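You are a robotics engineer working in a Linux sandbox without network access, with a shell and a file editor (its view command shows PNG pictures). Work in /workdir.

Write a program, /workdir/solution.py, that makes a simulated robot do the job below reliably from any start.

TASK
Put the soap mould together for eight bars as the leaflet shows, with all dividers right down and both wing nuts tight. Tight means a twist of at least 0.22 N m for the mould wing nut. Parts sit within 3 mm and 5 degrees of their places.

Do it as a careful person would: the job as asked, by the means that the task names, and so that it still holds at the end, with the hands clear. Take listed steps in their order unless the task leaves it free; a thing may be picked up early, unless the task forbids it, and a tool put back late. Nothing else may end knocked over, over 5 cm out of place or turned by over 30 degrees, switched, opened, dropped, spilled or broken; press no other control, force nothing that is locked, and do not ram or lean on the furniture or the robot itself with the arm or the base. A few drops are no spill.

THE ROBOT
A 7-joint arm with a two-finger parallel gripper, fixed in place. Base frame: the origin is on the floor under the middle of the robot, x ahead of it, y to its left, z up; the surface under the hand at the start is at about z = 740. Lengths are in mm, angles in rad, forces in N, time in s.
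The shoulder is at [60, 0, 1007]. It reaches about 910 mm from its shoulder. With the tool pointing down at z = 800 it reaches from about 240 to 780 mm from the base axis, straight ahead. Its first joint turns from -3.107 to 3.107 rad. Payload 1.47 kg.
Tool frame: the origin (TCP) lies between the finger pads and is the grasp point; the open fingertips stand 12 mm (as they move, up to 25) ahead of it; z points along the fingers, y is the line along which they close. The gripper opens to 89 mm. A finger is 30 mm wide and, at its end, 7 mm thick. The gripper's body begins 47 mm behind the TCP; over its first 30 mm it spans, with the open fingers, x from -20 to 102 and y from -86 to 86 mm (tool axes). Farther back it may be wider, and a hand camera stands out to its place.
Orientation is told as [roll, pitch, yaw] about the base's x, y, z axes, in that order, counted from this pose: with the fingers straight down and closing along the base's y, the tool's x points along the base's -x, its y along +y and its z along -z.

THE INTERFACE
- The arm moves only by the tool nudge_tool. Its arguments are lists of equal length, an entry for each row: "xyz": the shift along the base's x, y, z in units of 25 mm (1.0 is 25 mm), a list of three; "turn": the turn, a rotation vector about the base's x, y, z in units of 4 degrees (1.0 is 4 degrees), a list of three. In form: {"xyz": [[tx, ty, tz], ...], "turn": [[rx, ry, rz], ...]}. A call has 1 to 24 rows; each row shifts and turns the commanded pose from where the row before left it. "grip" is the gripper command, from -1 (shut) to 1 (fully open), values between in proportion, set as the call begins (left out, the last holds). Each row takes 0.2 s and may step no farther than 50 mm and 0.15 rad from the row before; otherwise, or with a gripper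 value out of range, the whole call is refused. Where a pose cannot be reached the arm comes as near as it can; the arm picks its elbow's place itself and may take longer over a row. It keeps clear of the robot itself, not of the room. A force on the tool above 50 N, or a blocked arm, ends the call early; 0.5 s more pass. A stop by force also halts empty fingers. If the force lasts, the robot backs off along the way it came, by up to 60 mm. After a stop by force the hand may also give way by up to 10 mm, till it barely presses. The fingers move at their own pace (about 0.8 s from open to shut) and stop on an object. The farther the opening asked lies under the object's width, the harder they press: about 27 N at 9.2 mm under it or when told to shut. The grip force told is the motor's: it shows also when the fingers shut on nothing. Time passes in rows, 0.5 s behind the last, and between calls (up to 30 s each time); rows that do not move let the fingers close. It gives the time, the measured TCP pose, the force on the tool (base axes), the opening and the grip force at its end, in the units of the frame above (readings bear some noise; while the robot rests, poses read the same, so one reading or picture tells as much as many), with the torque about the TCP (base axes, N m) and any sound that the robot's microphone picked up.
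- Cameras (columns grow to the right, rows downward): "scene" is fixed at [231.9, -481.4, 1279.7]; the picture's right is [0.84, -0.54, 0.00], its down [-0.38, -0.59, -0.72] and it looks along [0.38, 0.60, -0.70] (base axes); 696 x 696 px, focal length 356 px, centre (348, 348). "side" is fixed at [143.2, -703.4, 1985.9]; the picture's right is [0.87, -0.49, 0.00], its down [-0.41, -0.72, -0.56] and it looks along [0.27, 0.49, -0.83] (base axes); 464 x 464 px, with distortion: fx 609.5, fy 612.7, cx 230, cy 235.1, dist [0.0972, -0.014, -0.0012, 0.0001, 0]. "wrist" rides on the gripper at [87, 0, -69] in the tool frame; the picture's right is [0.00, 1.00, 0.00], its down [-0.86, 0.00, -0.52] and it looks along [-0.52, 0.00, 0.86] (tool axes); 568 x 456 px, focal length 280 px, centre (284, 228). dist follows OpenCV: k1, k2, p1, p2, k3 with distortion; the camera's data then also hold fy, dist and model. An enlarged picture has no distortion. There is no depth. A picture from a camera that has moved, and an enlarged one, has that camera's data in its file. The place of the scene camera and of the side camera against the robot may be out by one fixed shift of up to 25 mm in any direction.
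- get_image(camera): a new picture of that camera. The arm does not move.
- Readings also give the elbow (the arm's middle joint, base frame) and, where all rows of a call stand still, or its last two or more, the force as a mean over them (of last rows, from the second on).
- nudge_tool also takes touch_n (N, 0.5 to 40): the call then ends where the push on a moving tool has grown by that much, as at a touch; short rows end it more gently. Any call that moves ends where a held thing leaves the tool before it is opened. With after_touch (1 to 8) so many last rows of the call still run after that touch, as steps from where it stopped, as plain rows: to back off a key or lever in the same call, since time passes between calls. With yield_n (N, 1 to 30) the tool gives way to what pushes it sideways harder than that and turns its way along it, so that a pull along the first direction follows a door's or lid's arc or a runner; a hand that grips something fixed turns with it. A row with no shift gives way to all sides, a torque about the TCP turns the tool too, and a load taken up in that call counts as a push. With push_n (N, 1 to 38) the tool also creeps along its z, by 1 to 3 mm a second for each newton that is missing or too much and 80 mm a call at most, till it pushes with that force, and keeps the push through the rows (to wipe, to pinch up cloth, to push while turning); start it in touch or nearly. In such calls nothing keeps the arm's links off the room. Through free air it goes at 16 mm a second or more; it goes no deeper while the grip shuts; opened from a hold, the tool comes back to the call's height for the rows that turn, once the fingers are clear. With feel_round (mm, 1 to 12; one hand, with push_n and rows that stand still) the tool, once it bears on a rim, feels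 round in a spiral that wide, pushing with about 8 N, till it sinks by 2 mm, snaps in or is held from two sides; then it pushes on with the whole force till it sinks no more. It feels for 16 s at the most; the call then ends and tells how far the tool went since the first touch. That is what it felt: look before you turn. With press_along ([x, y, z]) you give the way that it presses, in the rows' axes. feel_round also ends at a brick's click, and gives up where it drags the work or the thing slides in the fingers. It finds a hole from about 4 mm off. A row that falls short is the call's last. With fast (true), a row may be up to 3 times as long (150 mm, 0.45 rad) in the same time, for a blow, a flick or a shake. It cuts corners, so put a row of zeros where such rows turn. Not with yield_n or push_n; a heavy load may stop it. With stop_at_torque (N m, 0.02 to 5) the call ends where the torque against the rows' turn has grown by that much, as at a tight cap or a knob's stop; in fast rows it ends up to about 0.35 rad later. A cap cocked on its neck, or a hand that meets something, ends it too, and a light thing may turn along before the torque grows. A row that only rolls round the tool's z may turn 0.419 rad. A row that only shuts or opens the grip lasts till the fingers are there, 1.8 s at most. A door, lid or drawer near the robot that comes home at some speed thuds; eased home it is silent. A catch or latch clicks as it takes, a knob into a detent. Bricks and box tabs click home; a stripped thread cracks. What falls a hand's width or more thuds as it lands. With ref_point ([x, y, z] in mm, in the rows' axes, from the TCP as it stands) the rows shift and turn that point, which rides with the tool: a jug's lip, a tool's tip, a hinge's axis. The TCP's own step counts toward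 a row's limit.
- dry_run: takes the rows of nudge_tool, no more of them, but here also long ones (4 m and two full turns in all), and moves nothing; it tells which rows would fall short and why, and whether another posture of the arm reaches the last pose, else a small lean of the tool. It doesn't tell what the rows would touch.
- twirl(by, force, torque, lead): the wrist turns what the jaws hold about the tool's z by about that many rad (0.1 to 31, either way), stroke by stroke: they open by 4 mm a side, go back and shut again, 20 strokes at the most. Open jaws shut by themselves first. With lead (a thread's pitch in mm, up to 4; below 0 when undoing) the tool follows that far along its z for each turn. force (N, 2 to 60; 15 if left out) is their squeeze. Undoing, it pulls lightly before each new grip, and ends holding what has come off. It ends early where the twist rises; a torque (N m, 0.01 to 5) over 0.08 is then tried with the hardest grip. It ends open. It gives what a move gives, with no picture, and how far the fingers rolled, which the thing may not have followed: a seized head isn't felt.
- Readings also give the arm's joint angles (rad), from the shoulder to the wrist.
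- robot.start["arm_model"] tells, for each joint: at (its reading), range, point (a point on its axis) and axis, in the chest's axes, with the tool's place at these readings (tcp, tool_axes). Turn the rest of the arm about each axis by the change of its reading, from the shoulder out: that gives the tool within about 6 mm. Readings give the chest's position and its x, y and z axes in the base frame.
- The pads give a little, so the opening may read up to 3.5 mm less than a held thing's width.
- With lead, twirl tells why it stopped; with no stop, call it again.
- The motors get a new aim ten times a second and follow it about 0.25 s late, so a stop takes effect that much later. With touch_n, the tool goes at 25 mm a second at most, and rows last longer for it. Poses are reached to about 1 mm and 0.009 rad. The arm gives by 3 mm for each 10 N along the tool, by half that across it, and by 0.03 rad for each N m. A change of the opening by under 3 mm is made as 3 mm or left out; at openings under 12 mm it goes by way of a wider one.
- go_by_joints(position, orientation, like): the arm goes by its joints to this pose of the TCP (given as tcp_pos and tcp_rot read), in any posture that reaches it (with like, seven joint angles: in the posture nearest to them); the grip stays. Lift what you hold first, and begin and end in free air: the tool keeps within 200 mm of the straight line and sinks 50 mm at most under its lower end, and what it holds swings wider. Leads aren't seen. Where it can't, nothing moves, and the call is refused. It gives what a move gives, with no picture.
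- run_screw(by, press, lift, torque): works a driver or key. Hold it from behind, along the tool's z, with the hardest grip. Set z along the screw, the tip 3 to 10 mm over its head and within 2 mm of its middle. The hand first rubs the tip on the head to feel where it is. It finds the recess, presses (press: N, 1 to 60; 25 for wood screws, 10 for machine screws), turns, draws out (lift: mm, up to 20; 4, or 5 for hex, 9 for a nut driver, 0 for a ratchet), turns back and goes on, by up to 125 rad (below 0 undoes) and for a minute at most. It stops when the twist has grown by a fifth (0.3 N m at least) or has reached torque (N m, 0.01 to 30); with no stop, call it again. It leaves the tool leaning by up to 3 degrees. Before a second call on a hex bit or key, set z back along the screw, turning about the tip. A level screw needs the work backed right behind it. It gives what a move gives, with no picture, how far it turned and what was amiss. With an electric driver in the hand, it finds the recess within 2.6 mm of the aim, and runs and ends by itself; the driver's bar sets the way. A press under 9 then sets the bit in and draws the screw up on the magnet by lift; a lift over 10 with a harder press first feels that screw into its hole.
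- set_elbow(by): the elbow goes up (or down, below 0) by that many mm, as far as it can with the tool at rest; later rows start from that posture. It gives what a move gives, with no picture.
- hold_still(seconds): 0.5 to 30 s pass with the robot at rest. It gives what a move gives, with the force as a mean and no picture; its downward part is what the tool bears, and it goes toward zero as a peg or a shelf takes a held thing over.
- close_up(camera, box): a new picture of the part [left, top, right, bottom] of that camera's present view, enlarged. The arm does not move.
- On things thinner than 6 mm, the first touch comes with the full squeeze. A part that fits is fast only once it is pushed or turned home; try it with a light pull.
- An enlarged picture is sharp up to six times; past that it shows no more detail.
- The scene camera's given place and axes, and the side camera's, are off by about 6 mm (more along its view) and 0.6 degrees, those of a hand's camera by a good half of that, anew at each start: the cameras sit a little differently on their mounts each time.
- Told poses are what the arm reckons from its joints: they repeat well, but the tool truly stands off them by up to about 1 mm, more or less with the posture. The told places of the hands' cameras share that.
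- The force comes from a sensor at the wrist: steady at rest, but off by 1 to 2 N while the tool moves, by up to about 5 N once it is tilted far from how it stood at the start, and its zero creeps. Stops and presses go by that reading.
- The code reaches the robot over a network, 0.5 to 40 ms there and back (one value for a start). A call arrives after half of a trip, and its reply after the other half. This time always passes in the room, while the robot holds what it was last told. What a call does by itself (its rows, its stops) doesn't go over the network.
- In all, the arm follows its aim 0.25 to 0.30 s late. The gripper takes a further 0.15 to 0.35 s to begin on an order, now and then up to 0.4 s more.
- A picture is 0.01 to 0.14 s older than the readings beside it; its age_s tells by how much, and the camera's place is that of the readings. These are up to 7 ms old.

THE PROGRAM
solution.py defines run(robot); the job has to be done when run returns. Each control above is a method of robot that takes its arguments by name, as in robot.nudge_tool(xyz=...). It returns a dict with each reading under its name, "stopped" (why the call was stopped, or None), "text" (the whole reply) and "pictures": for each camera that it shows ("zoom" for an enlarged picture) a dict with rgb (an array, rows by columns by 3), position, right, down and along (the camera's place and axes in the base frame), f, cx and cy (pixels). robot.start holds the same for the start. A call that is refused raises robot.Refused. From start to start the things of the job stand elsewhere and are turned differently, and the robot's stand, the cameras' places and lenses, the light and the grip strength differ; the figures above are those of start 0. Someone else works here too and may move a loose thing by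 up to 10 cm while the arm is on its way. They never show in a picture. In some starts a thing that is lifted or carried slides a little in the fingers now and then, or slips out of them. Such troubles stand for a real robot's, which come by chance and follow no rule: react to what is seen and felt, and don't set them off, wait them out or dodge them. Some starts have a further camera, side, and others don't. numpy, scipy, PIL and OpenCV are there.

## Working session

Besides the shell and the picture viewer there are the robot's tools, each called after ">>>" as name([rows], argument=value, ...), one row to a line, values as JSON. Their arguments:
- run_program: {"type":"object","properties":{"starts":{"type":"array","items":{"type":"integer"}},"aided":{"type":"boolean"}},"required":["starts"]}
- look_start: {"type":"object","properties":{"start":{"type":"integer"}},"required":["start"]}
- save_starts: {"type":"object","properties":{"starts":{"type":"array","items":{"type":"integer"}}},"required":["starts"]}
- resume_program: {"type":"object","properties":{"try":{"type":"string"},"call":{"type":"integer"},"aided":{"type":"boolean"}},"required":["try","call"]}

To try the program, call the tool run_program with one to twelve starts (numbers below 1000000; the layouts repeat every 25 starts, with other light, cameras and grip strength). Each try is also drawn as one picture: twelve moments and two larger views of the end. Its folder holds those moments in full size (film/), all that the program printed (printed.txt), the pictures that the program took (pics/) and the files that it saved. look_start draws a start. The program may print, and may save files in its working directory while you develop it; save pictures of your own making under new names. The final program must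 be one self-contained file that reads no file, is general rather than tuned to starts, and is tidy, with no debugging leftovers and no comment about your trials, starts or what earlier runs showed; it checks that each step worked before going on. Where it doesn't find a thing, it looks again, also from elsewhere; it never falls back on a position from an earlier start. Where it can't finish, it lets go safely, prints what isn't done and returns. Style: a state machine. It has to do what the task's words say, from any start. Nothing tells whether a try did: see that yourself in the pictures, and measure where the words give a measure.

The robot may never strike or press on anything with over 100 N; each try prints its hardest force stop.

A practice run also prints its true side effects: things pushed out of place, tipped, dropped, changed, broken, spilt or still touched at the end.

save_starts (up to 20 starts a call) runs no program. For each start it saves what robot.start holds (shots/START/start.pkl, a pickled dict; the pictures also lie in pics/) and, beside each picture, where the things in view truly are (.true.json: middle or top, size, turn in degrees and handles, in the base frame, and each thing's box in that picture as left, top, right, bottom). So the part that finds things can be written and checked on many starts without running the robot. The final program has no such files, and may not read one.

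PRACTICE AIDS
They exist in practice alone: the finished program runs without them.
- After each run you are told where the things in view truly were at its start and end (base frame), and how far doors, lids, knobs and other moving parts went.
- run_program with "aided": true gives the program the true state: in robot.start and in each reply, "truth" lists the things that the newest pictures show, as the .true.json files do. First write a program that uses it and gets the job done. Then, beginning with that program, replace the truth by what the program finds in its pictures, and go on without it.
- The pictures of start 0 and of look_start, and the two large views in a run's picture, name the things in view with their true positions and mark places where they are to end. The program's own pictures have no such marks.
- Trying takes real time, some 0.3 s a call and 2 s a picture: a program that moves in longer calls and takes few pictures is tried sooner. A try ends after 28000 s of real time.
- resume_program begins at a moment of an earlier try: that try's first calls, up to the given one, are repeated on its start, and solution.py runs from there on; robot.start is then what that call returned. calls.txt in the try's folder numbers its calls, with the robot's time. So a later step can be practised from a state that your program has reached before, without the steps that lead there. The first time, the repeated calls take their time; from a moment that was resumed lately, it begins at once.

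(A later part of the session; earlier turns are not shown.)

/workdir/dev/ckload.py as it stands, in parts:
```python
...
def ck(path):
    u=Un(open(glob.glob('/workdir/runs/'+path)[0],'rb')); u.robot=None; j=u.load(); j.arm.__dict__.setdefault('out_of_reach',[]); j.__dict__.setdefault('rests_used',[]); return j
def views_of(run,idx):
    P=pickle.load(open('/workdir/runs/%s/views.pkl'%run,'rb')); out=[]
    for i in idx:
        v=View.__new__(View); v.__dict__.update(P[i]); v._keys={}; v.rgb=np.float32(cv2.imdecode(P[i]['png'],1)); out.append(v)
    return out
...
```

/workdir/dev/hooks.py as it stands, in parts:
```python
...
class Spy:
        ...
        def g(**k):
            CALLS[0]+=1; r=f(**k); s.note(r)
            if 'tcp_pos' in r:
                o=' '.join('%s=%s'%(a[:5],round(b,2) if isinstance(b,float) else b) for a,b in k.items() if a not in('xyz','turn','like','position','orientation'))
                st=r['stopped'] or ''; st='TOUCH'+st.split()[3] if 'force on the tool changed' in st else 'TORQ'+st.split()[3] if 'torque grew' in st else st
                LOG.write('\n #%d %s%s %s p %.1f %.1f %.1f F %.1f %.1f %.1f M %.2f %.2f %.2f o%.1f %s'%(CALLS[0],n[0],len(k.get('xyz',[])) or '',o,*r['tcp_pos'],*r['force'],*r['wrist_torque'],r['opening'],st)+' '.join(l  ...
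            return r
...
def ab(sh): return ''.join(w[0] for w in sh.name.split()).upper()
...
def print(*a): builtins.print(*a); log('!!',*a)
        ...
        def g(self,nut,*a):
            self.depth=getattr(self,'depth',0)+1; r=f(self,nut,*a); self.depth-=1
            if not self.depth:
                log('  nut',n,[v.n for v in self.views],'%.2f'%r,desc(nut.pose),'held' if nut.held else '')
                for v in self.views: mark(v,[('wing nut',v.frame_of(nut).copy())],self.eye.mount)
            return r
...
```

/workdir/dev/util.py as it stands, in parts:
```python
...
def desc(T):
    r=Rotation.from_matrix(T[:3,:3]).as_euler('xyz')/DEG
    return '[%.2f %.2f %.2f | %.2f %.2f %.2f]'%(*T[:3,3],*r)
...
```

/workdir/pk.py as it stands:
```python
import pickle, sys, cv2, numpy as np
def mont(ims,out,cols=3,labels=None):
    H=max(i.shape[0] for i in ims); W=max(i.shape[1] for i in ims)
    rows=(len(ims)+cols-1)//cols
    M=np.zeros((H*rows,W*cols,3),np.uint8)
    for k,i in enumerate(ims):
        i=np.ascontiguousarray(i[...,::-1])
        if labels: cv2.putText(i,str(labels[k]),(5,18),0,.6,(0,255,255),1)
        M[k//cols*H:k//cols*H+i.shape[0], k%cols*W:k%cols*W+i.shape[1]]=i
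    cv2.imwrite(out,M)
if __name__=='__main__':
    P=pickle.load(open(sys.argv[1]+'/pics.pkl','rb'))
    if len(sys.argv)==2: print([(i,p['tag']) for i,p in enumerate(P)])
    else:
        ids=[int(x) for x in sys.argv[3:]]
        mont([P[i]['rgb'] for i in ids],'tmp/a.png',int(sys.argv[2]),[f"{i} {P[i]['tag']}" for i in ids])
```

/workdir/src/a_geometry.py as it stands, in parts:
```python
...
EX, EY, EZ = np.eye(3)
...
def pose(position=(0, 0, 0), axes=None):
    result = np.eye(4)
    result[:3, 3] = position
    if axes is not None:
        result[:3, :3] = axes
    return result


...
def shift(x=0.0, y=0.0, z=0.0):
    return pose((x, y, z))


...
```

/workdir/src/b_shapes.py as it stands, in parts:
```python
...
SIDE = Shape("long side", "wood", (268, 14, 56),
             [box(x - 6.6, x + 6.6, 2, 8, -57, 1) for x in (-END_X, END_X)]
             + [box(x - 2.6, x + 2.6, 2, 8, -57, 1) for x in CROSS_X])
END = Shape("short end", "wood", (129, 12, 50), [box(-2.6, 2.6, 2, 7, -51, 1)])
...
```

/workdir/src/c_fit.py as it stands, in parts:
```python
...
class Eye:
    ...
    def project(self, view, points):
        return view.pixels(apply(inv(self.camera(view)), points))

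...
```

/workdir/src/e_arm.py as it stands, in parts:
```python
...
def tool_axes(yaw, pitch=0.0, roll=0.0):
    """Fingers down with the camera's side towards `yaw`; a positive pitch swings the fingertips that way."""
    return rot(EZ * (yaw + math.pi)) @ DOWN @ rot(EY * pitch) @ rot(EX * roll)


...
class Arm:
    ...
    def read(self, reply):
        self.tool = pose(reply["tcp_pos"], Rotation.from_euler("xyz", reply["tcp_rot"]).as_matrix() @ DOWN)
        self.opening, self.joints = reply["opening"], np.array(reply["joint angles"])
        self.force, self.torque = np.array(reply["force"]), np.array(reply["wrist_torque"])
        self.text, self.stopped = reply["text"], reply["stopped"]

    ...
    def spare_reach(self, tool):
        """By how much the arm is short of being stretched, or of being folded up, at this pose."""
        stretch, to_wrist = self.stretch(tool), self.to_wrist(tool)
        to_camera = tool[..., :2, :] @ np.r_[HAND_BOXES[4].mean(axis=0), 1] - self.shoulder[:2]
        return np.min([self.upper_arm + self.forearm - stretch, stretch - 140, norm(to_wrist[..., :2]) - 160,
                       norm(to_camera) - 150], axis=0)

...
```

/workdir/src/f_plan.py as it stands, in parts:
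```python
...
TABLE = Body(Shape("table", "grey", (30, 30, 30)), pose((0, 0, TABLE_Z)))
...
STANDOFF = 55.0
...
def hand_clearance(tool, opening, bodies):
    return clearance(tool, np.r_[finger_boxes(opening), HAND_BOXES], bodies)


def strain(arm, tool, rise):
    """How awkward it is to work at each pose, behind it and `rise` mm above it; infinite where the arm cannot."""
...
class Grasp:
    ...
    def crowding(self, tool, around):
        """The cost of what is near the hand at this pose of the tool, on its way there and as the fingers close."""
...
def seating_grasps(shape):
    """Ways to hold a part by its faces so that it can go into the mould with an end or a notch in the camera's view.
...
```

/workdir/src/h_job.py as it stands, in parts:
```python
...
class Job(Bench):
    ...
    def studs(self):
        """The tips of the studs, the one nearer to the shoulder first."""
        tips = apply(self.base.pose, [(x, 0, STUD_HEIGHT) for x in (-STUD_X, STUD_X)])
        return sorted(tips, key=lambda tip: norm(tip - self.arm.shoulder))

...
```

```bash
cd /workdir; grep -n "^==\|!!" runs/057_start19/log.txt | cut -c1-120 | tail -32; ls runs/057_start19 | grep ck_; n=$(grep -n "Setback" runs/057_start24/log.txt | head -1 | cut -d: -f1); W=170 ./lg runs/057_start24 | sed -n "$((n-12)),\$p" | head -120
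```

```text
107:== carry #67
118:== touch_off #76
127:== enter #83
134:== sink #89
141:== choose #95
142:== approach #95 LS c0.0 seat
150:== take #102
155:== carry #106
165:== touch_off #114
174:== enter #121
184:== sink #130
191:== choose #136
192:== approach #136 SE c0.0 seat
197:== take #140
202:== carry #144
210:== touch_off #150
219:== enter #157
230:== sink #165
236:== press_home #170
249:== choose #181
250:== slide #181
251:!! Setback: a short end has no room round it for the fingers
261:== inspect #190
275:!! Setback: a short end is not where it was
276:== search #199
331:== choose #218
332:== slide #218
333:!! Setback: a short end has no room round it for the fingers
342:== inspect #226
356:!! Setback: a short end is not where it was
357:== give_up #235
358:!! Not done: a short end, the long divider, a cross divider, a cross divider, a cross divider, a clamp bar, a clamp 
ck_106_carry.pkl
ck_136_choose.pkl
ck_144_carry.pkl
ck_181_choose.pkl
ck_199_search.pkl
ck_218_choose.pkl
ck_35_choose.pkl
ck_57_choose.pkl
ck_67_carry.pkl
ck_95_choose.pkl
 #71 n7 p 573.5 76.9 861.8 F -0.3 0.1 -0.2 M -0.02 -0.05 0.00 o27.7 e -0.5 -0.0 0.1
== choose #71
== approach #71 LS c0.0 seat
 #72 n1 grip=-0.37 p 573.6 77.0 861.4 F -0.2 0.1 -0.2 M -0.02 -0.05 0.00 o27.7 e -0.4 0.1 -0.3
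 #73 n19 p 593.4 295.7 854.8 F -0.2 -0.4 0.1 M 0.05 -0.06 -0.01 o27.7 e 0.1 0.0 -0.4
 #74 n1 p 593.3 295.9 854.1 F -0.2 -0.1 -0.2 M 0.00 -0.04 0.00 o27.7 e 0.0 0.2 -0.5
 best v[15] LS 176/176 e30 [593.14 295.82 802.62 | 0.08 0.05 80.02] d[0.15 0.1 -0.01 0 0 0.02]
== take #75
 #76 n2 p 593.2 295.7 835.2 F -0.1 -0.2 -0.1 M 0.02 -0.03 0.01 o27.7 e 0.0 -0.1 -0.4
 #77 n10 touch=5 p 593.5 295.9 799.8 F -0.4 0.0 0.0 M 0.00 -0.08 0.00 o27.7 e 0.4 0.1 0.2
 #78 n1 grip=-1.0 p 593.1 296.3 799.7 F -1.2 0.6 0.2 M -0.01 -0.03 0.00 o13.9 e -0.0 0.5 0.1
 #79 n5 touch=15 p 593.0 296.8 799.8 F -0.5 0.8 0.1 M 0.03 -0.02 0.04 o13.9 TOUCH3: e -0.1 1.0 -0.0
!! Setback: the long side is stuck
== recover #79
 #80 h secon=0.5 p 593.0 297.2 799.8 F 0.4 3.1 0.2 M -0.02 -0.06 0.00 o13.9 
 #81 n15 touch=8 p 592.9 297.5 799.8 F 0.4 2.8 0.2 M 0.02 -0.06 -0.03 o13.9 TOUCH3: e -0.2 1.7 -0.0
 #82 n1 p 592.9 297.7 799.8 F 0.7 3.1 0.3 M 0.05 0.01 0.00 o13.9 e -0.2 1.9 0.0
 #83 n1 grip=-0.51 p 593.2 295.6 800.0 F -0.3 -0.5 0.1 M 0.07 -0.04 0.00 o21.4 e 0.1 -0.2 0.2
 #84 n7 p 593.1 296.1 855.3 F 0.1 0.3 0.5 M -0.05 0.00 0.00 o21.4 e -0.1 0.2 0.5
== search #84
 #85 n1 grip=1.0 p 593.3 296.2 855.2 F -0.1 0.0 0.5 M -0.01 -0.03 0.00 o88.4 e 0.1 0.3 0.4
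 #86 n11 p 516.8 178.6 984.9 F 0.0 -0.5 0.0 M 0.05 -0.01 0.04 o88.4 e 0.1 0.4 0.6
 #87 n1 p 516.9 178.6 984.7 F -0.2 -0.4 0.2 M 0.03 -0.02 0.03 o88.4 e 0.2 0.4 0.4
 #89 n5 p 649.3 229.2 984.3 F -0.2 -0.5 0.2 M 0.05 -0.01 0.04 o88.4 e 0.6 0.2 0.0
 #90 n1 p 648.8 229.1 984.5 F -0.2 -0.3 0.1 M 0.03 -0.03 0.03 o88.4 e 0.1 0.1 0.2
 #92 n10 p 591.8 372.1 984.4 F -0.3 -0.7 0.3 M 0.07 -0.03 0.04 o88.4 e -0.6 0.7 0.1
 #93 n1 p 592.7 371.9 984.3 F -0.1 -0.3 0.1 M 0.02 -0.02 0.03 o88.4 e 0.3 0.5 0.0
 #95 n5 p 462.0 318.8 983.9 F -0.1 -0.2 -0.2 M 0.02 -0.03 0.01 o88.4 e 0.2 -0.1 -0.4
 #96 n1 p 461.8 318.7 984.2 F -0.1 -0.1 0.1 M 0.00 -0.01 0.02 o88.4 e -0.0 -0.2 -0.1
 fit v[16, 17, 18, 19] B 727/727 e145 d[-0.03 -0.35 0.3 0.02 -0.1 -0.09]
 fit v[16, 17, 18, 19] B 726/736 e144 d[0.1 -0.16 0.14 0.05 0 -0.04]; LS 314/314 e58 d[-0.31 0.28 -0.01 0.03 -0.01 0.17]
 best v[16, 17, 18, 19] CB 511/521 e69 [792.59 271.01 758.90 | -0.16 0.18 -4.49] d[0.07 -0.29 -0.19 -0.03 0.06 -0.05]
 best v[16, 17, 18, 19] CB 0/0 e0 [672.84 -374.26 759.67 | 0.22 -0.28 66.70] d[0. 0 0. 0 0. 0.]
 best v[16, 17, 18, 19] SE 0/0 e0 [534.28 -363.86 795.71 | 0.08 0.03 -0.13] d[0. 0 0. 0 0. 0.]
 best v[16, 17, 18, 19] SE 0/0 e0 [534.89 -187.92 795.73 | 0.16 0.00 179.90] d[0. 0 0. 0 0. 0.]
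 best v[16, 17, 18, 19] LD 498/530 e89 [536.01 331.31 795.97 | 0.01 0.13 89.87] d[-0.05 0.06 -0.05 0.01 0.13 -0.04]
 best v[16, 17, 18, 19] CD 0/0 e0 [534.64 -231.86 796.10 | 0.01 0.01 -0.14] d[0. 0 0. 0 0. 0.]
 best v[16, 17, 18, 19] CD 0/0 e0 [534.65 -275.83 795.97 | 0.00 -0.10 179.87] d[0. 0 0. 0 0. 0.]
 best v[16, 17, 18, 19] CD 0/0 e0 [534.31 -319.91 795.99 | 0.01 0.10 -0.15] d[0. 0 0. 0 0. 0.]
 best v[16, 17, 18, 19] LS 0/231 e0 [597.41 -54.41 810.77 | -0.13 0.24 9.83] d[597.41 -54.41 810.77 -0.15 0.23 9.83]
 rect LS 0.31 [545.39 304.66 794.99 | 89.11 0.21 -100.01]
 best v[16, 17, 18, 19] LS 371/708 e33 [600.43 296.24 795.89 | -89.30 -0.10 -100.00] d[-1.27 1.77 -55.64 -178.42 -0.49 0.02]
 best v[16, 17, 18, 19] LS 252/714 e34 [640.82 289.01 794.72 | -90.82 0.07 -100.00] d[-0.1 0.6 0.58 0.16 -0.21 -178.94]
 rect LS 0.33 [581.69 301.52 795.70 | 35.79 0.87 -99.84]
 best v[16, 17, 18, 19] LS 193/1194 e25 [615.48 296.18 746.78 | -141.70 0.19 -99.88] d[0.23 -0.86 -59.7 -177.5 -0.57 -0.88]
 best v[16, 17, 18, 19] LS 312/1491 e170 [571.39 299.31 820.97 | 26.69 4.10 -98.59] d[-0.12 -1.26 -54.8 -0.28 179.66 0.41]
 best v[16, 17, 18, 19] LS 195/1216 e24 [619.30 307.98 743.18 | -140.54 -0.09 -99.99] d[0.04 -0.76 -58.36 179.06 0.9 1.41]
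 rect LS 0.87 [593.80 298.39 801.61 | -1.15 -0.55 -100.19]
 best v[16, 17, 18, 19] LS 736/760 e152 [593.22 297.43 802.75 | 0.58 0.04 80.01] d[1.06 -0.43 1.12 -0.8 0.89 -179.81]
 best v[16, 17, 18, 19] LS 484/770 e0 [595.97 311.94 746.96 | -179.82 -0.12 -100.01] d[-0.01 -1.34 -54.5 179.04 -0.58 -0.2]
 best v[16, 17, 18, 19] LS 480/746 e4 [589.96 283.63 747.15 | 179.15 -0.06 -100.01] d[0.23 -0.24 -56.43 -0.04 -178.88 0.47]
 rect LS 0.87 [592.88 296.56 801.58 | -3.83 0.68 -99.86]
 best v[16, 17, 18, 19] LS 737/760 e152 [593.22 297.43 802.72 | 1.34 0.03 80.01] d[-0.92 0.11 1.13 -1.1 -3.9 179.81]
 best v[16, 17, 18, 19] LS 737/760 e152 [595.17 297.06 746.77 | -177.97 -0.03 -99.99] d[2.62 -4.85 -44.3 175.83 -1.33 5.64]
 best v[16, 17, 18, 19] LS 619/760 e122 [593.55 297.42 801.66 | 18.75 0.02 80.06] d[0.94 0.48 -0.45 4.05 -23.58 177.86]
 rect LS 0.30 [592.55 166.96 873.80 | -112.48 88.76 -100.14]
 best v[16, 17, 18, 19] LS 34/46 e34 [592.98 166.75 873.09 | -91.81 89.02 -81.97] d[0.71 -0.28 0.38 2.5 -0.4 0.18]
 best v[16, 17, 18, 19] LS 24/46 e24 [508.02 357.70 893.33 | 133.50 88.28 -146.88] d[-0.2 -0.28 1.03 1.59 0 0.13]
 best v[16, 17, 18, 19] LS 33/46 e33 [576.56 166.45 877.51 | -75.34 89.38 -65.32] d[3.21 0.37 -54.97 -176.71 0.89 1.93]
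 rect LS 0.63 [465.13 350.27 859.00 | 120.93 57.51 -169.87]
 best v[16, 17, 18, 19] LS 37/225 e25 [467.35 348.13 857.68 | -121.59 -58.40 10.84] d[0.15 -3.2 -1. -0.22 -0.08 179.05]
 best v[16, 17, 18, 19] LS 28/219 e27 [455.26 317.77 866.23 | -136.38 -52.23 18.14] d[-2.25 1.1 -2.3 0.33 2.74 178.64]
 best v[16, 17, 18, 19] LS 32/46 e32 [491.34 358.80 849.52 | 139.55 -65.20 -49.50] d[-0.68 -0.66 -58.07 0.65 -179.7 3.56]
 best v[16, 17, 18, 19] LS 736/760 e152 [593.21 297.43 802.78 | 0.26 0.04 80.01] d[0 0.01 0.03 -0.32 0 -0.]
 best v[16, 17, 18, 19] LS 736/760 e152 [593.21 297.43 802.77 | 0.40 0.04 80.01] d[0. 0 -0.01 0.15 0 0.]
 best v[16, 17, 18, 19] LS 735/759 e151 [593.20 297.43 802.87 | -2.52 0.06 80.01] d[0 0.01 0.1 -2.93 0.02 -0.]
 best v[16, 17, 18, 19] LS 736/761 e152 [593.23 297.43 802.63 | 3.41 0.01 80.02] d[0.01 -0.02 -0.25 5.94 -0.05 0.02]
 best v[16, 17, 18, 19] LS 733/759 e151 [593.15 297.45 803.00 | -7.32 0.07 80.01] d[0. 0.1 0.37 -10.73 0.06 -0.01]
 best v[16, 17, 18, 19] LS 735/761 e152 [593.29 297.41 802.31 | 8.44 -0.13 80.07] d[-0.01 -0.05 -0.7 15.76 -0.2 0.07]
== choose #97
== approach #97 LS c0.7 seat
 #98 n1 grip=-0.37 p 461.8 318.7 984.2 F -0.3 -0.1 0.3 M -0.01 -0.03 0.00 o28.4 e -0.0 -0.2 -0.1
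 #99 n11 p 598.4 322.4 855.1 F 0.0 -0.1 0.1 M 0.02 -0.03 0.00 o28.4 e 0.6 0.4 0.4
 #100 n1 p 597.9 322.0 854.7 F -0.2 -0.1 -0.2 M 0.00 -0.04 0.00 o28.4 e 0.1 -0.0 -0.0
 best v[20] LS 194/194 e36 [593.18 297.58 802.86 | 0.27 -0.15 80.04] d[0.14 0.06 0.08 0.01 -0.19 0.03]
== take #101
 #102 n2 p 598.0 322.3 836.2 F 0.2 -0.1 0.0 M 0.01 0.01 0.01 o28.4 e 0.4 0.2 0.3
 #103 n9 touch=5 p 597.9 322.1 799.7 F -0.1 0.0 0.3 M -0.01 -0.03 0.01 o28.4 e 0.4 -0.1 -0.2
 #104 n1 grip=-1.0 p 597.7 322.3 799.8 F -1.0 0.2 0.4 M 0.01 -0.04 -0.06 o13.9 e 0.2 0.1 -0.1
 #105 n5 touch=15 p 597.6 322.3 800.1 F -1.0 0.0 0.3 M 0.07 -0.08 -0.08 o13.9 TOUCH3: e 0.1 0.1 -0.0
!! Setback: the long side is stuck
== recover #105
 #106 h secon=0.5 p 597.6 322.3 800.1 F -0.7 0.0 0.4 M 0.04 -0.09 -0.09 o13.9 
 #107 n15 touch=8 p 597.6 322.3 800.1 F -0.4 0.0 0.4 M -0.03 -0.06 -0.02 o13.9 TOUCH3: e 0.1 0.1 -0.0
 #108 n1 p 597.6 322.3 800.1 F -0.5 0.0 0.3 M -0.04 -0.07 -0.01 o13.9 e 0.1 0.1 0.0
 #109 n1 grip=-0.51 p 597.6 322.3 800.1 F -0.2 0.1 0.1 M -0.02 -0.04 0.01 o22.4 e 0.1 0.1 0.0
 #110 n6 p 597.7 322.4 855.3 F -0.2 -0.1 0.0 M 0.01 -0.04 0.00 o22.4 e -0.0 0.4 0.2
== search #110
 #111 n1 grip=1.0 p 597.9 322.4 855.5 F -0.1 0.0 0.0 M 0.00 -0.02 0.00 o88.8 e 0.2 0.4 0.4
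 #112 n11 p 524.9 201.0 984.6 F 0.0 -0.5 0.5 M 0.03 0.03 0.04 o88.8 e -0.3 0.5 0.3
 #113 n1 p 525.3 200.8 984.6 F 0.0 -0.4 0.3 M 0.04 0.01 0.04 o88.8 e 0.1 0.3 0.3
 #115 n5 p 655.8 256.0 985.2 F 0.0 -0.3 0.9 M 0.01 0.04 0.03 o88.8 e 0.3 0.6 0.9
 #116 n1 p 656.2 255.6 984.1 F 0.0 -0.2 0.3 M 0.00 0.02 0.03 o88.8 e 0.7 0.2 -0.2
 #118 n11 p 594.5 396.7 985.1 F 0.0 -0.4 0.2 M 0.04 0.00 0.03 o88.8 e -0.3 0.5 0.8
 #119 n1 p 594.7 396.6 985.1 F 0.1 -0.1 0.7 M -0.01 0.04 0.03 o88.8 e -0.1 0.4 0.8
 #120 n1 p 595.2 395.8 984.0 F -0.3 -0.4 0.2 M 0.03 -0.03 0.02 o88.8 e 0.4 -0.4 -0.3
 #122 n5 p 465.8 339.8 983.9 F -0.3 -0.4 0.1 M 0.04 -0.03 0.03 o88.8 e -0.0 0.0 -0.4
 #123 s by=100 p 466.3 340.1 983.9 F -0.1 -0.4 0.1 M 0.04 -0.02 0.03 o88.8 
 #124 n1 p 465.4 338.9 983.6 F 0.1 -0.3 0.2 M 0.01 0.03 0.03 o88.8 e -0.4 -0.9 -0.7
 #125 n1 p 466.1 339.9 984.8 F 0.0 -0.3 0.1 M 0.02 0.00 0.03 o88.8 e 0.3 0.1 0.5
 fit v[21, 22, 23, 24] B 637/647 e130 d[-0.33 -0.11 -0.18 -0.04 0 0.07]
 fit v[21, 22, 23, 24] B 637/654 e130 d[0.02 0 -0.05 -0.01 0.01 -0.]; LS 199/199 e45 d[-0.05 0.03 -0.02 0.01 -0.01 0.02]
 best v[21, 22, 23, 24] CB 507/528 e64 [792.78 271.31 758.99 | -0.01 0.20 -4.50] d[0.23 0.03 -0.1 0.12 0.08 -0.06]
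 best v[21, 22, 23, 24] CB 0/0 e0 [672.84 -374.26 759.67 | 0.22 -0.28 66.70] d[0. 0 0. 0 0. 0.]
 best v[21, 22, 23, 24] SE 0/0 e0 [534.28 -363.86 795.71 | 0.08 0.03 -0.13] d[0. 0 0. 0 0. 0.]
 best v[21, 22, 23, 24] SE 0/0 e0 [534.89 -187.92 795.73 | 0.16 0.00 179.90] d[0. 0 0. 0 0. 0.]
 best v[21, 22, 23, 24] LD 485/513 e80 [535.89 331.46 795.98 | -0.04 0.07 89.95] d[0.09 0.17 -0.04 -0.04 0.07 0.04]
 best v[21, 22, 23, 24] CD 0/0 e0 [534.64 -231.86 796.10 | 0.01 0.01 -0.14] d[0. 0 0. 0 0. 0.]
 best v[21, 22, 23, 24] CD 0/0 e0 [534.65 -275.83 795.97 | 0.00 -0.10 179.87] d[0. 0 0. 0 0. 0.]
 best v[21, 22, 23, 24] CD 0/0 e0 [534.31 -319.91 795.99 | 0.01 0.10 -0.15] d[0. 0 0. 0 0. 0.]
 best v[21, 22, 23, 24] LS 0/129 e0 [597.80 -54.32 810.74 | -0.08 0.08 9.88] d[597.8 -54.32 810.74 -0.09 0.07 9.88]
 rect LS 0.31 [546.05 306.76 792.99 | 91.15 0.59 -100.19]
 best v[21, 22, 23, 24] LS 359/684 e34 [545.40 306.27 794.28 | -92.07 -0.23 80.08] d[0.59 1.31 0.52 -0.43 1.44 -179.65]
 best v[21, 22, 23, 24] LS 248/698 e36 [585.93 299.09 795.94 | -90.53 -0.34 80.04] d[-0.9 1.21 -55.73 -179.66 -0.11 -0.56]
 rect LS 0.33 [614.09 288.55 746.17 | 139.25 1.53 79.47]
 best v[21, 22, 23, 24] LS 184/1180 e24 [580.28 296.10 788.11 | -39.88 1.20 79.52] d[0.12 1.16 -54.39 -179.14 -0.27 0.45]
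 best v[21, 22, 23, 24] LS 174/1052 e28 [572.33 307.43 806.80 | -27.24 6.10 81.79] d[-1.17 -1.17 -1.5 -0.18 -0.36 179.67]
 best v[21, 22, 23, 24] LS 144/1115 e13 [573.66 311.90 745.29 | -143.74 -0.30 80.07] d[1.44 -1.5 -58.89 179.04 -1.47 -0.86]
 rect LS 0.86 [593.76 298.85 803.35 | 1.15 1.15 79.93]
 best v[21, 22, 23, 24] LS 698/748 e153 [592.61 298.20 747.11 | 179.35 0.25 -99.92] d[0.29 -0.11 -56.26 -0.26 178.61 -0.78]
```

View /workdir/runs/057_start24/film.png

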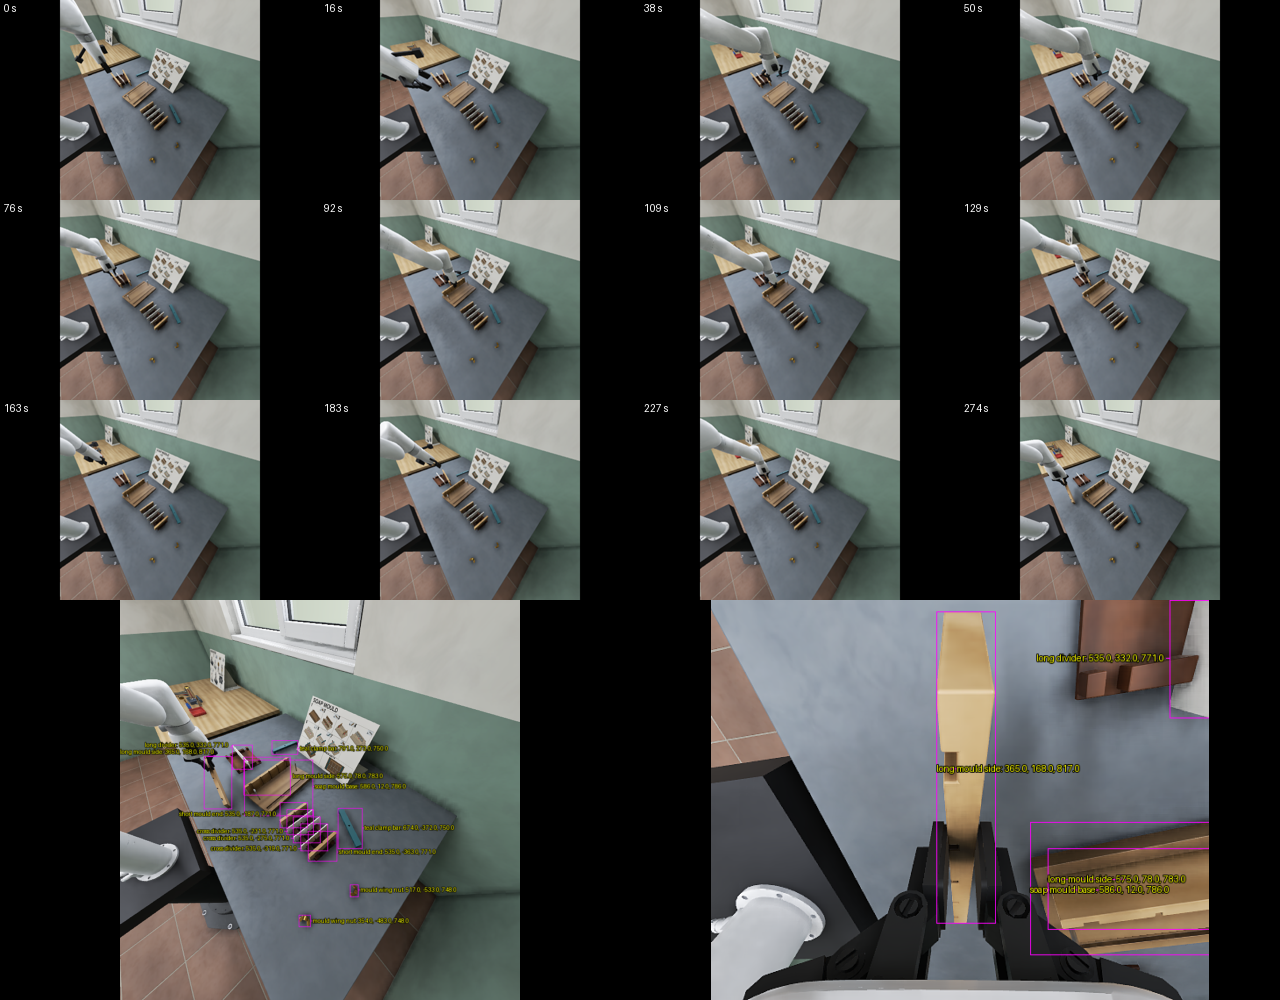

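```bash
cd /workdir && W=150 ./lg runs/057_start24 | grep -v "best v\|rect" | sed -n '/#126/,$p' | head -70; cat > /tmp/t3.py <<'EOF'
exec(open('/workdir/dev/ckload.py').read())
V=views_of('057_start24',[15,16,17,18,19,20])
j=ck('057_start24/ck_97_choose.pkl')
b=[p for p in j.loose if p.shape is SIDE][0]
print([(f.shape.name,desc(f.pose)) for f in j.fixtures])
ims=[]
for v in V:
    u=np.int32(j.eye.project(v,b.middle)); h=130
    im=np.pad(np.clip(v.rgb,0,255).astype(np.uint8),((h,h),(h,h),(0,0)))[u[1]:u[1]+2*h,u[0]:u[0]+2*h]
    ims.append(cv2.resize(im,None,fx=2,fy=2,interpolation=cv2.INTER_CUBIC))
mont(ims,'/workdir/tmp/a.png',3,[str(v.n) for v in V])
EOF
python3 /tmp/t3.py; grep -c . runs/056_start24/calls.txt; head -3 runs/056_start24/calls.txt | cut -c1-300
```

```text
== choose #126
== approach #126 LS c1.4 seat
 #127 n1 grip=-0.37 p 466.1 339.9 984.7 F 0.1 -0.4 0.1 M 0.03 0.02 0.04 o27.7 e 0.3 0.1 0.4
 #128 n10 p 589.1 273.3 855.2 F -0.6 0.1 0.3 M -0.02 -0.09 0.01 o27.7 e -0.0 0.4 0.3
 #129 n1 p 589.1 273.4 855.2 F -0.2 0.0 0.1 M 0.00 -0.04 0.01 o27.7 e -0.0 0.5 0.3
== take #130
 #131 n2 p 589.3 273.6 835.8 F -0.4 -0.1 0.4 M 0.01 -0.07 0.00 o27.7 e 0.1 0.3 -0.1
 #132 n10 touch=5 p 589.3 273.6 800.6 F -0.1 0.0 0.3 M 0.00 -0.01 0.01 o27.7 e 0.3 0.0 0.7
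 #133 n1 grip=-1.0 p 589.1 273.6 800.4 F -0.7 0.0 0.3 M -0.03 -0.05 0.01 o13.9 e 0.1 0.0 0.5
 #134 n5 touch=15 p 589.1 273.6 800.5 F -0.6 0.0 0.3 M -0.04 -0.11 -0.02 o13.9 TOUCH3: e 0.1 0.0 -0.0
!! Setback: the long side is stuck
== recover #134
 #135 h secon=0.5 p 589.2 273.5 800.5 F -0.6 0.0 0.3 M -0.16 -0.20 -0.01 o13.9 
 #136 n15 touch=8 p 589.1 273.6 800.5 F -0.6 -0.2 0.4 M -0.01 -0.11 0.02 o13.9 TOUCH3: e 0.1 0.0 -0.0
 #137 n1 p 589.1 273.6 800.5 F -0.7 0.1 0.3 M -0.05 -0.11 0.00 o13.9 e 0.1 0.0 0.0
 #138 n1 grip=-0.51 p 589.2 273.5 800.6 F -0.2 -0.2 0.2 M 0.01 -0.04 0.01 o22.4 e 0.2 -0.1 0.1
 #139 n7 p 589.2 273.5 856.3 F 0.0 -0.3 0.5 M 0.03 -0.02 0.00 o22.4 e -0.1 0.3 0.8
== search #139
 #140 n1 grip=1.0 p 589.4 273.6 855.9 F -0.2 -0.3 0.4 M 0.03 -0.04 0.00 o88.4 e 0.1 0.4 0.4
 #141 n18 p 509.1 157.1 984.1 F 0.3 0.0 0.1 M -0.01 0.04 0.02 o88.4 e 0.0 0.2 -0.2
 #142 n1 p 508.8 157.1 984.6 F -0.2 -0.4 0.4 M 0.03 0.00 0.04 o88.4 e -0.3 0.2 0.3
 #144 n5 p 643.3 203.3 984.1 F 0.0 -0.3 0.3 M 0.01 0.01 0.02 o88.4 e 0.7 -0.1 -0.2
 #145 n1 p 642.9 203.3 984.4 F 0.1 -0.3 0.6 M 0.01 0.06 0.03 o88.4 e 0.3 -0.1 0.1
 #147 n9 p 591.4 348.4 984.6 F -0.2 -0.1 0.4 M -0.01 -0.02 0.01 o88.4 e 0.4 1.0 0.3
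 #148 s by=100 p 591.1 347.7 984.2 F -0.3 -0.3 0.3 M 0.02 -0.02 0.02 o88.4 
 #149 n1 p 591.1 347.7 984.3 F 0.0 -0.2 0.4 M 0.00 0.01 0.02 o88.4 e 0.1 0.3 0.0
 #151 n5 p 458.6 298.8 984.4 F 0.0 -0.5 0.1 M 0.05 0.00 0.03 o88.4 e -0.3 -0.3 0.1
 #152 s by=100 p 458.6 298.8 984.5 F 0.0 -0.1 0.3 M -0.01 0.01 0.02 o88.4 
 #153 n1 p 459.5 299.4 984.1 F -0.1 -0.1 0.4 M -0.02 0.00 0.01 o88.4 e 0.6 0.3 -0.2
 fit v[26, 27, 28, 29] B 785/806 e158 d[0.16 -0.12 0.19 -0.01 0.04 -0.07]
 fit v[26, 27, 28, 29] B 785/844 e158 d[-0.04 -0.07 0.06 0.03 0 -0.]; LS 459/460 e90 d[0.07 0.14 -0.07 0.02 -0.01 0.]
== choose #154
== approach #154 LS c2.1 seat
 #155 n1 grip=-0.37 p 459.4 299.4 984.3 F -0.1 -0.4 0.1 M 0.03 -0.02 0.02 o28.4 e 0.5 0.3 0.0
 #156 n11 p 606.0 346.5 854.9 F -0.5 -0.5 0.4 M 0.06 -0.11 0.00 o28.1 e 0.4 0.4 -0.2
 #157 n1 p 605.6 346.3 855.0 F -0.4 -0.1 0.1 M 0.00 -0.07 0.00 o28.1 e 0.0 0.2 -0.1
== take #158
 #159 n2 p 603.8 346.9 835.8 F -0.1 0.0 0.4 M -0.01 -0.03 0.00 o28.1 e -0.0 -0.0 0.1
 #160 n10 touch=5 p 602.3 347.6 800.0 F -0.1 0.0 0.1 M 0.00 -0.02 0.01 o28.1 e 0.6 0.2 0.2
 #161 n1 grip=-1.0 p 602.5 347.5 800.0 F -0.9 -0.7 0.0 M -0.08 -0.52 -0.03 o14.9 e 0.8 0.1 0.2
 #162 n5 touch=15 p 602.6 347.1 800.8 F -1.3 -2.4 0.4 M -0.04 -0.79 -0.02 o14.5 TOUCH4: e 0.9 -0.3 -0.0
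!! Setback: the long side is stuck
== give_up #162
!! Not done: a long side, a short end, a short end, the long divider, a cross divider, a cross divider, a cross divider, a clamp bar, a clamp bar, a w
== lay_down #162
 #163 n9 p 376.7 203.1 883.6 F -0.3 0.0 -1.1 M 0.04 -0.06 0.00 o13.9 e -0.1 -0.1 -0.5
 fit v[31] LS* 17/85 e5 d[-0.78 0.01 -1.01 0 -0.62 0.03]
!! The hand may not be clear: the long side has slid in the fingers
a long side [-0.29 0.44 -0.11 | 0.07 -0.02 0.18]
cpu 65.657400649 MB 326
[('table', '[0.00 0.00 740.00 | 0.00 0.00 0.00]'), ('leaflet', '[834.38 -8.50 740.00 | 62.00 0.00 -90.00]'), ('rack', '[536.06 331.36 746.00 | 0.00 0.00 89.91]'), ('rack', '[534.64 -275.83 746.00 | 0.00 0.00 -0.13]')]
1466
1 0.8 s nudge_tool
2 1.5 s nudge_tool
3 5.1 s go_by_joints
```

View /workdir/tmp/a.png

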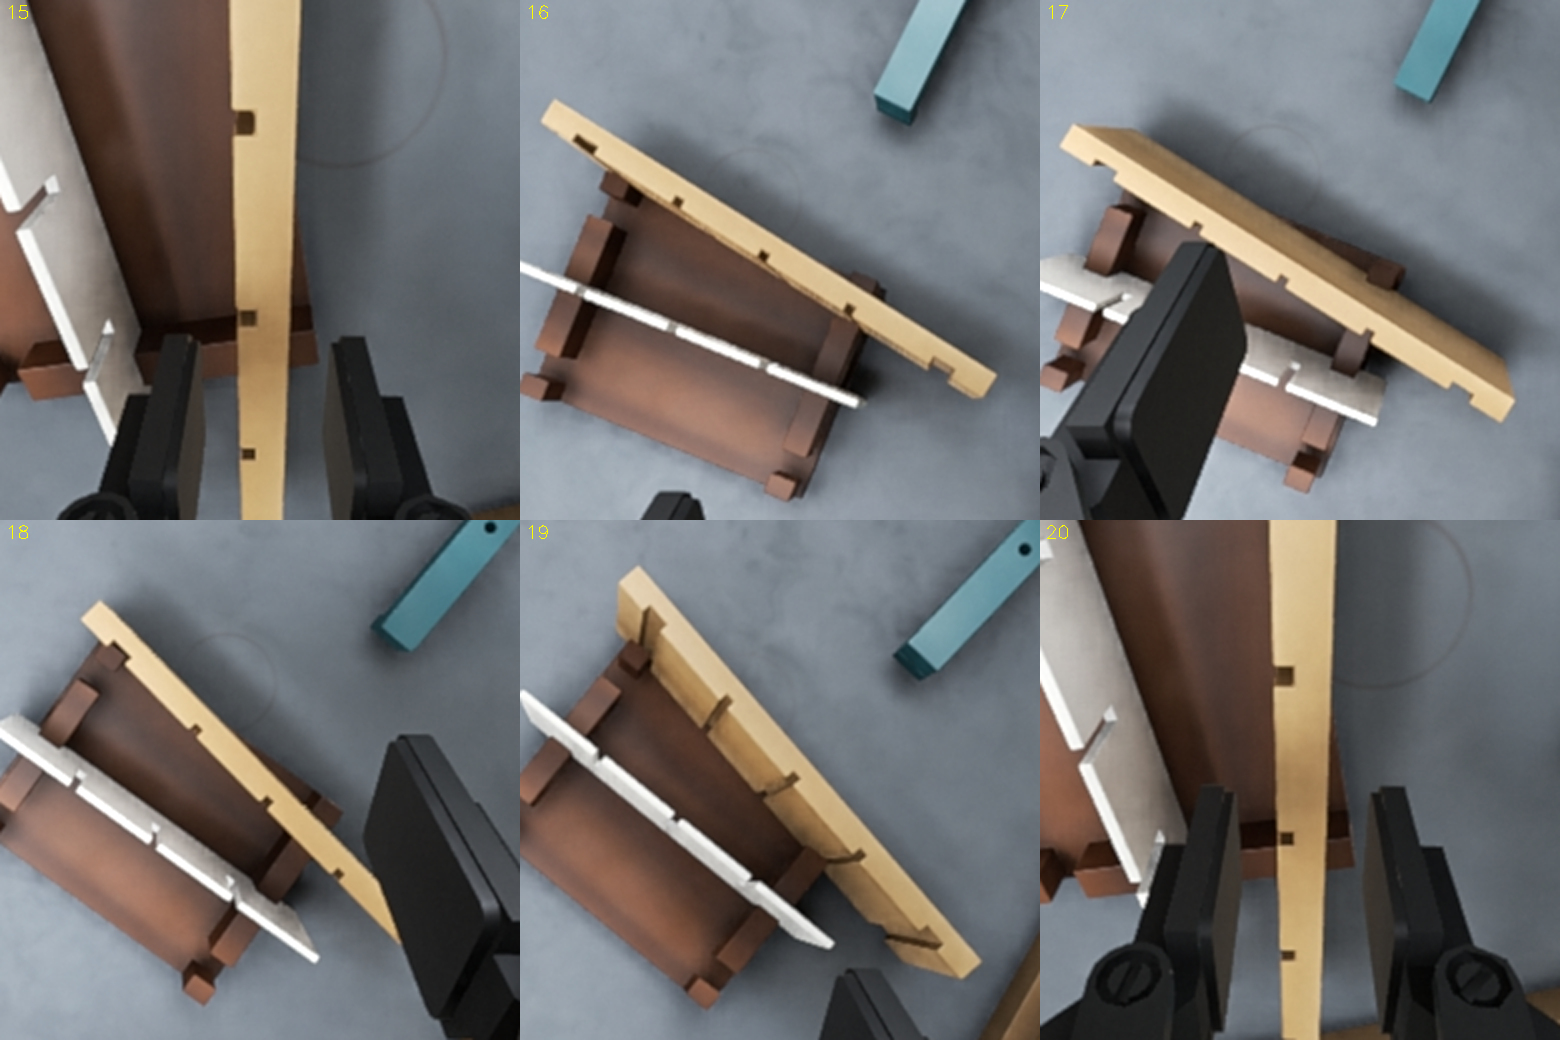

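```bash
cd /workdir && cat > /tmp/t4.py <<'EOF'
exec(open('/workdir/dev/ckload.py').read())
j=ck('057_start19/ck_181_choose.pkl'); arm=j.arm
P_=builtins.print
P_(arm.shoulder,arm.upper_arm+arm.forearm,desc(j.base.pose),j.hauls,len(arm.out_of_reach))
near,far=j.studs(); P_('stud spare',arm.spare_reach(pose(far+35*EZ,tool_axes(0))))
P_([(f.shape.name,desc(f.pose)) for f in j.fixtures])
for seat in j.seats[:-2]:
    if seat.part: continue
    gs=seating_grasps(seat.shape); H=np.array([g.holding for g in gs]); T=shift(z=1.5)@j.base.pose@seat.pose@H
    s=strain(arm,T,seat.entry+10); ok=np.flatnonzero(s<np.inf)
    cr=[gs[k].crowding(T[k],set(j.things)-{TABLE}) for k in ok]
    sp=np.min([arm.spare_reach(T),arm.spare_reach(shift(z=seat.entry+10)@T),arm.spare_reach(T@shift(z=-STANDOFF))+6],axis=0)
    P_(seat.name,seat.pose[0,3],len(gs),len(ok),s.min(),'free',np.sum(np.array(cr)<np.inf),'best spare',sp.max())
    if seat.shape is END and len(ok):
        k=ok[0]
        P_([(ab(t.shape),round(hand_clearance(T[k],gs[k].opening,[t]),1)) for t in j.things])
EOF
python3 /tmp/t4.py;  W=150 ./lg runs/057_start19 | sed -n 250,276p
```

```text
[  60.     0.2 1007. ] 648.8065712613673 [694.54 -33.82 760.49 | -0.02 -0.02 -20.08] 1 0
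stud spare -36.49693869833857
[('table', '[0.00 0.00 740.00 | 0.00 0.00 0.00]'), ('leaflet', '[921.00 -80.00 740.00 | 62.00 0.00 -90.00]'), ('rack', '[584.72 232.13 746.00 | 0.00 0.00 90.01]'), ('rack', '[585.17 -374.69 746.00 | 0.00 0.00 -179.96]')]
a short end 107.8 864 0 inf free 0 best spare 8.802763706603855
the long divider 0.0 864 484 0.025390027502667858 free 484 best spare 236.70216423632263
a cross divider -52.0 864 840 0.09347498140686011 free 820 best spare 168.3480956093602
a cross divider 0.0 864 760 0.1006934488808982 free 744 best spare 116.44081477379655
a cross divider 52.0 864 592 0.13112078679708167 free 576 best spare 64.51748824708704
a clamp bar -122.0 3600 3600 0.0853819324107791 free 1800 best spare 238.55720921244813
a clamp bar 122.0 3600 0 inf free 0 best spare -5.17848065313035
== slide #181
!! Setback: a short end has no room round it for the fingers
 #182 n1 grip=-1.0 p 579.8 -33.5 890.3 F 0.1 0.2 -0.1 M -0.04 0.03 0.00 o0.0 e -0.1 -0.1 -0.4
 #183 n24 p 504.5 -391.8 845.1 F 0.1 0.1 0.4 M -0.02 0.04 -0.01 o0.0 
 #184 n3 p 578.7 -457.2 844.4 F -0.4 0.5 0.8 M -0.05 -0.02 0.00 o0.0 e -0.2 -0.1 -0.6
 #185 n1 p 578.7 -456.9 843.4 F 0.2 0.0 0.3 M 0.00 0.05 0.00 o0.0 e -0.2 0.2 -0.5
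 #186 n22 touch=3 p 578.5 -457.2 823.4 F -0.2 0.4 1.4 M 0.00 0.04 0.00 o0.0 TOUCH17: e -0.4 -0.1 0.0
 #187 n3 p 578.6 -457.5 823.4 F -1.0 0.7 4.5 M 0.04 0.11 0.00 o0.0 e -0.3 -0.4 3.0
 #188 n24 touch=12 p 506.2 -511.1 820.6 F -0.1 0.0 0.1 M 0.02 0.00 0.01 o0.0 
 #189 n24 touch=12 p 434.5 -511.4 820.5 F 0.0 -0.2 0.6 M 0.04 0.02 0.02 o0.0 e -0.4 -0.3 0.1
 #190 n9 p 434.7 -511.2 870.8 F 0.2 0.0 0.4 M 0.02 0.04 -0.01 o0.0 e -0.2 -0.1 0.4
== inspect #190
 #191 n1 grip=1.0 p 434.6 -511.3 870.5 F 0.0 0.0 0.3 M 0.01 0.02 0.00 o88.8 e -0.3 -0.2 0.1
 #192 n5 p 366.5 -525.6 887.3 F 0.1 0.1 0.6 M 0.03 0.00 0.02 o88.8 e 1.0 1.4 -0.6
 #193 s by=100 p 365.5 -526.8 888.3 F -0.3 0.0 0.6 M 0.03 -0.02 0.03 o88.8 
 #194 n1 p 365.4 -526.9 887.2 F -0.2 -0.2 0.6 M 0.06 0.00 0.03 o88.8 e -0.1 0.1 -0.7
 #196 n9 p 475.3 -445.8 886.7 F -0.4 0.2 -0.1 M -0.02 -0.04 0.02 o88.8 e 0.3 0.1 -1.2
 #197 n1 p 475.3 -446.1 887.0 F -0.5 0.0 0.3 M 0.01 -0.05 0.03 o88.8 e 0.3 -0.2 -0.9
 #198 n1 p 474.0 -446.2 888.3 F -0.5 0.3 0.3 M -0.04 -0.05 0.02 o88.8 e -1.0 -0.3 0.4
 best v[34, 35] SE 0/200 e0 [441.07 -516.48 795.80 | -0.00 0.04 0.04] d[0.01 -0.02 -0.04 0.02 0 -0.01]
 best v[34, 35] SE 0/200 e0 [441.07 -516.45 795.81 | -0.02 0.03 0.04] d[0 0.02 0.01 -0.02 0 0.01]
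 best v[34, 35] SE 0/200 e0 [441.07 -516.16 795.94 | -10.01 0.01 0.12] d[-0.01 0.3 0.13 -9.99 -0.03 0.07]
 best v[34, 35] SE 0/200 e0 [441.07 -516.59 795.79 | 9.98 0.04 0.01] d[0. -0.4 -0.22 19.99 0.04 -0.11]
 best v[34, 35] SE 0/200 e0 [440.98 -516.42 795.82 | -20.02 0.04 0.05] d[-0.08 0.17 0 -30. -0.01 0.04]
 best v[34, 35] SE 0/200 e0 [441.07 -515.99 796.00 | 19.98 -0.01 0.17] d[0.08 0.34 0.32 40. -0.05 0.12]
!! Setback: a short end is not where it was
== search #199
```

```bash
cd /workdir && grep -l "haul" dev/*.py; grep -l "random" dev/t*.py; ls shots; cat show_truth.py | head -20
```

```text
dev/x20.py
0
1
10
11
2
3
4
5
6
7
8
9
import json, sys, pickle, glob, os
for s in map(int, sys.argv[1:]):
    things = {}
    for f in glob.glob(f'shots/{s}/pics/*.true.json'):
        for t in json.load(open(f))['things']:
            things[(t['name'], tuple(t['centre']))] = t
    st = pickle.load(open(f'shots/{s}/start.pkl','rb'))
    print('== start', s, 'tcp', st['tcp_pos'], st['tcp_rot'], 'chest', st['chest position'], list(st['pictures']), 'scene', st['pictures']['scene']['position'], st['pictures']['scene']['f'], st['pictures']['scene']['rgb'].shape, st['pictures']['wrist']['f'], st['pictures']['wrist']['rgb'].shape)
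    for k,t in sorted(things.items()):
        print('   ', t['name'], t['centre'], t['size'], t['yaw'], t['tilt'], t['foot_top_z'])
```

>>> save_starts(starts=[18,19,20,21,22,23,24])

```text
shots/18: start.pkl, pics/000_scene.true.json, pics/000_wrist.true.json, pics/000_side.true.json
shots/19: start.pkl, pics/000_scene.true.json, pics/000_wrist.true.json, pics/000_side.true.json
shots/20: start.pkl, pics/000_scene.true.json, pics/000_wrist.true.json, pics/000_side.true.json
shots/21: start.pkl, pics/000_scene.true.json, pics/000_wrist.true.json, pics/000_side.true.json
shots/22: start.pkl, pics/000_scene.true.json, pics/000_wrist.true.json, pics/000_side.true.json
shots/23: start.pkl, pics/000_scene.true.json, pics/000_wrist.true.json, pics/000_side.true.json
shots/24: start.pkl, pics/000_scene.true.json, pics/000_wrist.true.json, pics/000_side.true.json
```

>>> save_starts(starts=[12,13,14,15,16,17])

```text
shots/12: start.pkl, pics/000_scene.true.json, pics/000_wrist.true.json, pics/000_side.true.json
shots/13: start.pkl, pics/000_scene.true.json, pics/000_wrist.true.json, pics/000_side.true.json
shots/14: start.pkl, pics/000_scene.true.json, pics/000_wrist.true.json, pics/000_side.true.json
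shots/15: start.pkl, pics/000_scene.true.json, pics/000_wrist.true.json, pics/000_side.true.json
shots/16: start.pkl, pics/000_scene.true.json, pics/000_wrist.true.json, pics/000_side.true.json
shots/17: start.pkl, pics/000_scene.true.json, pics/000_wrist.true.json, pics/000_side.true.json
```

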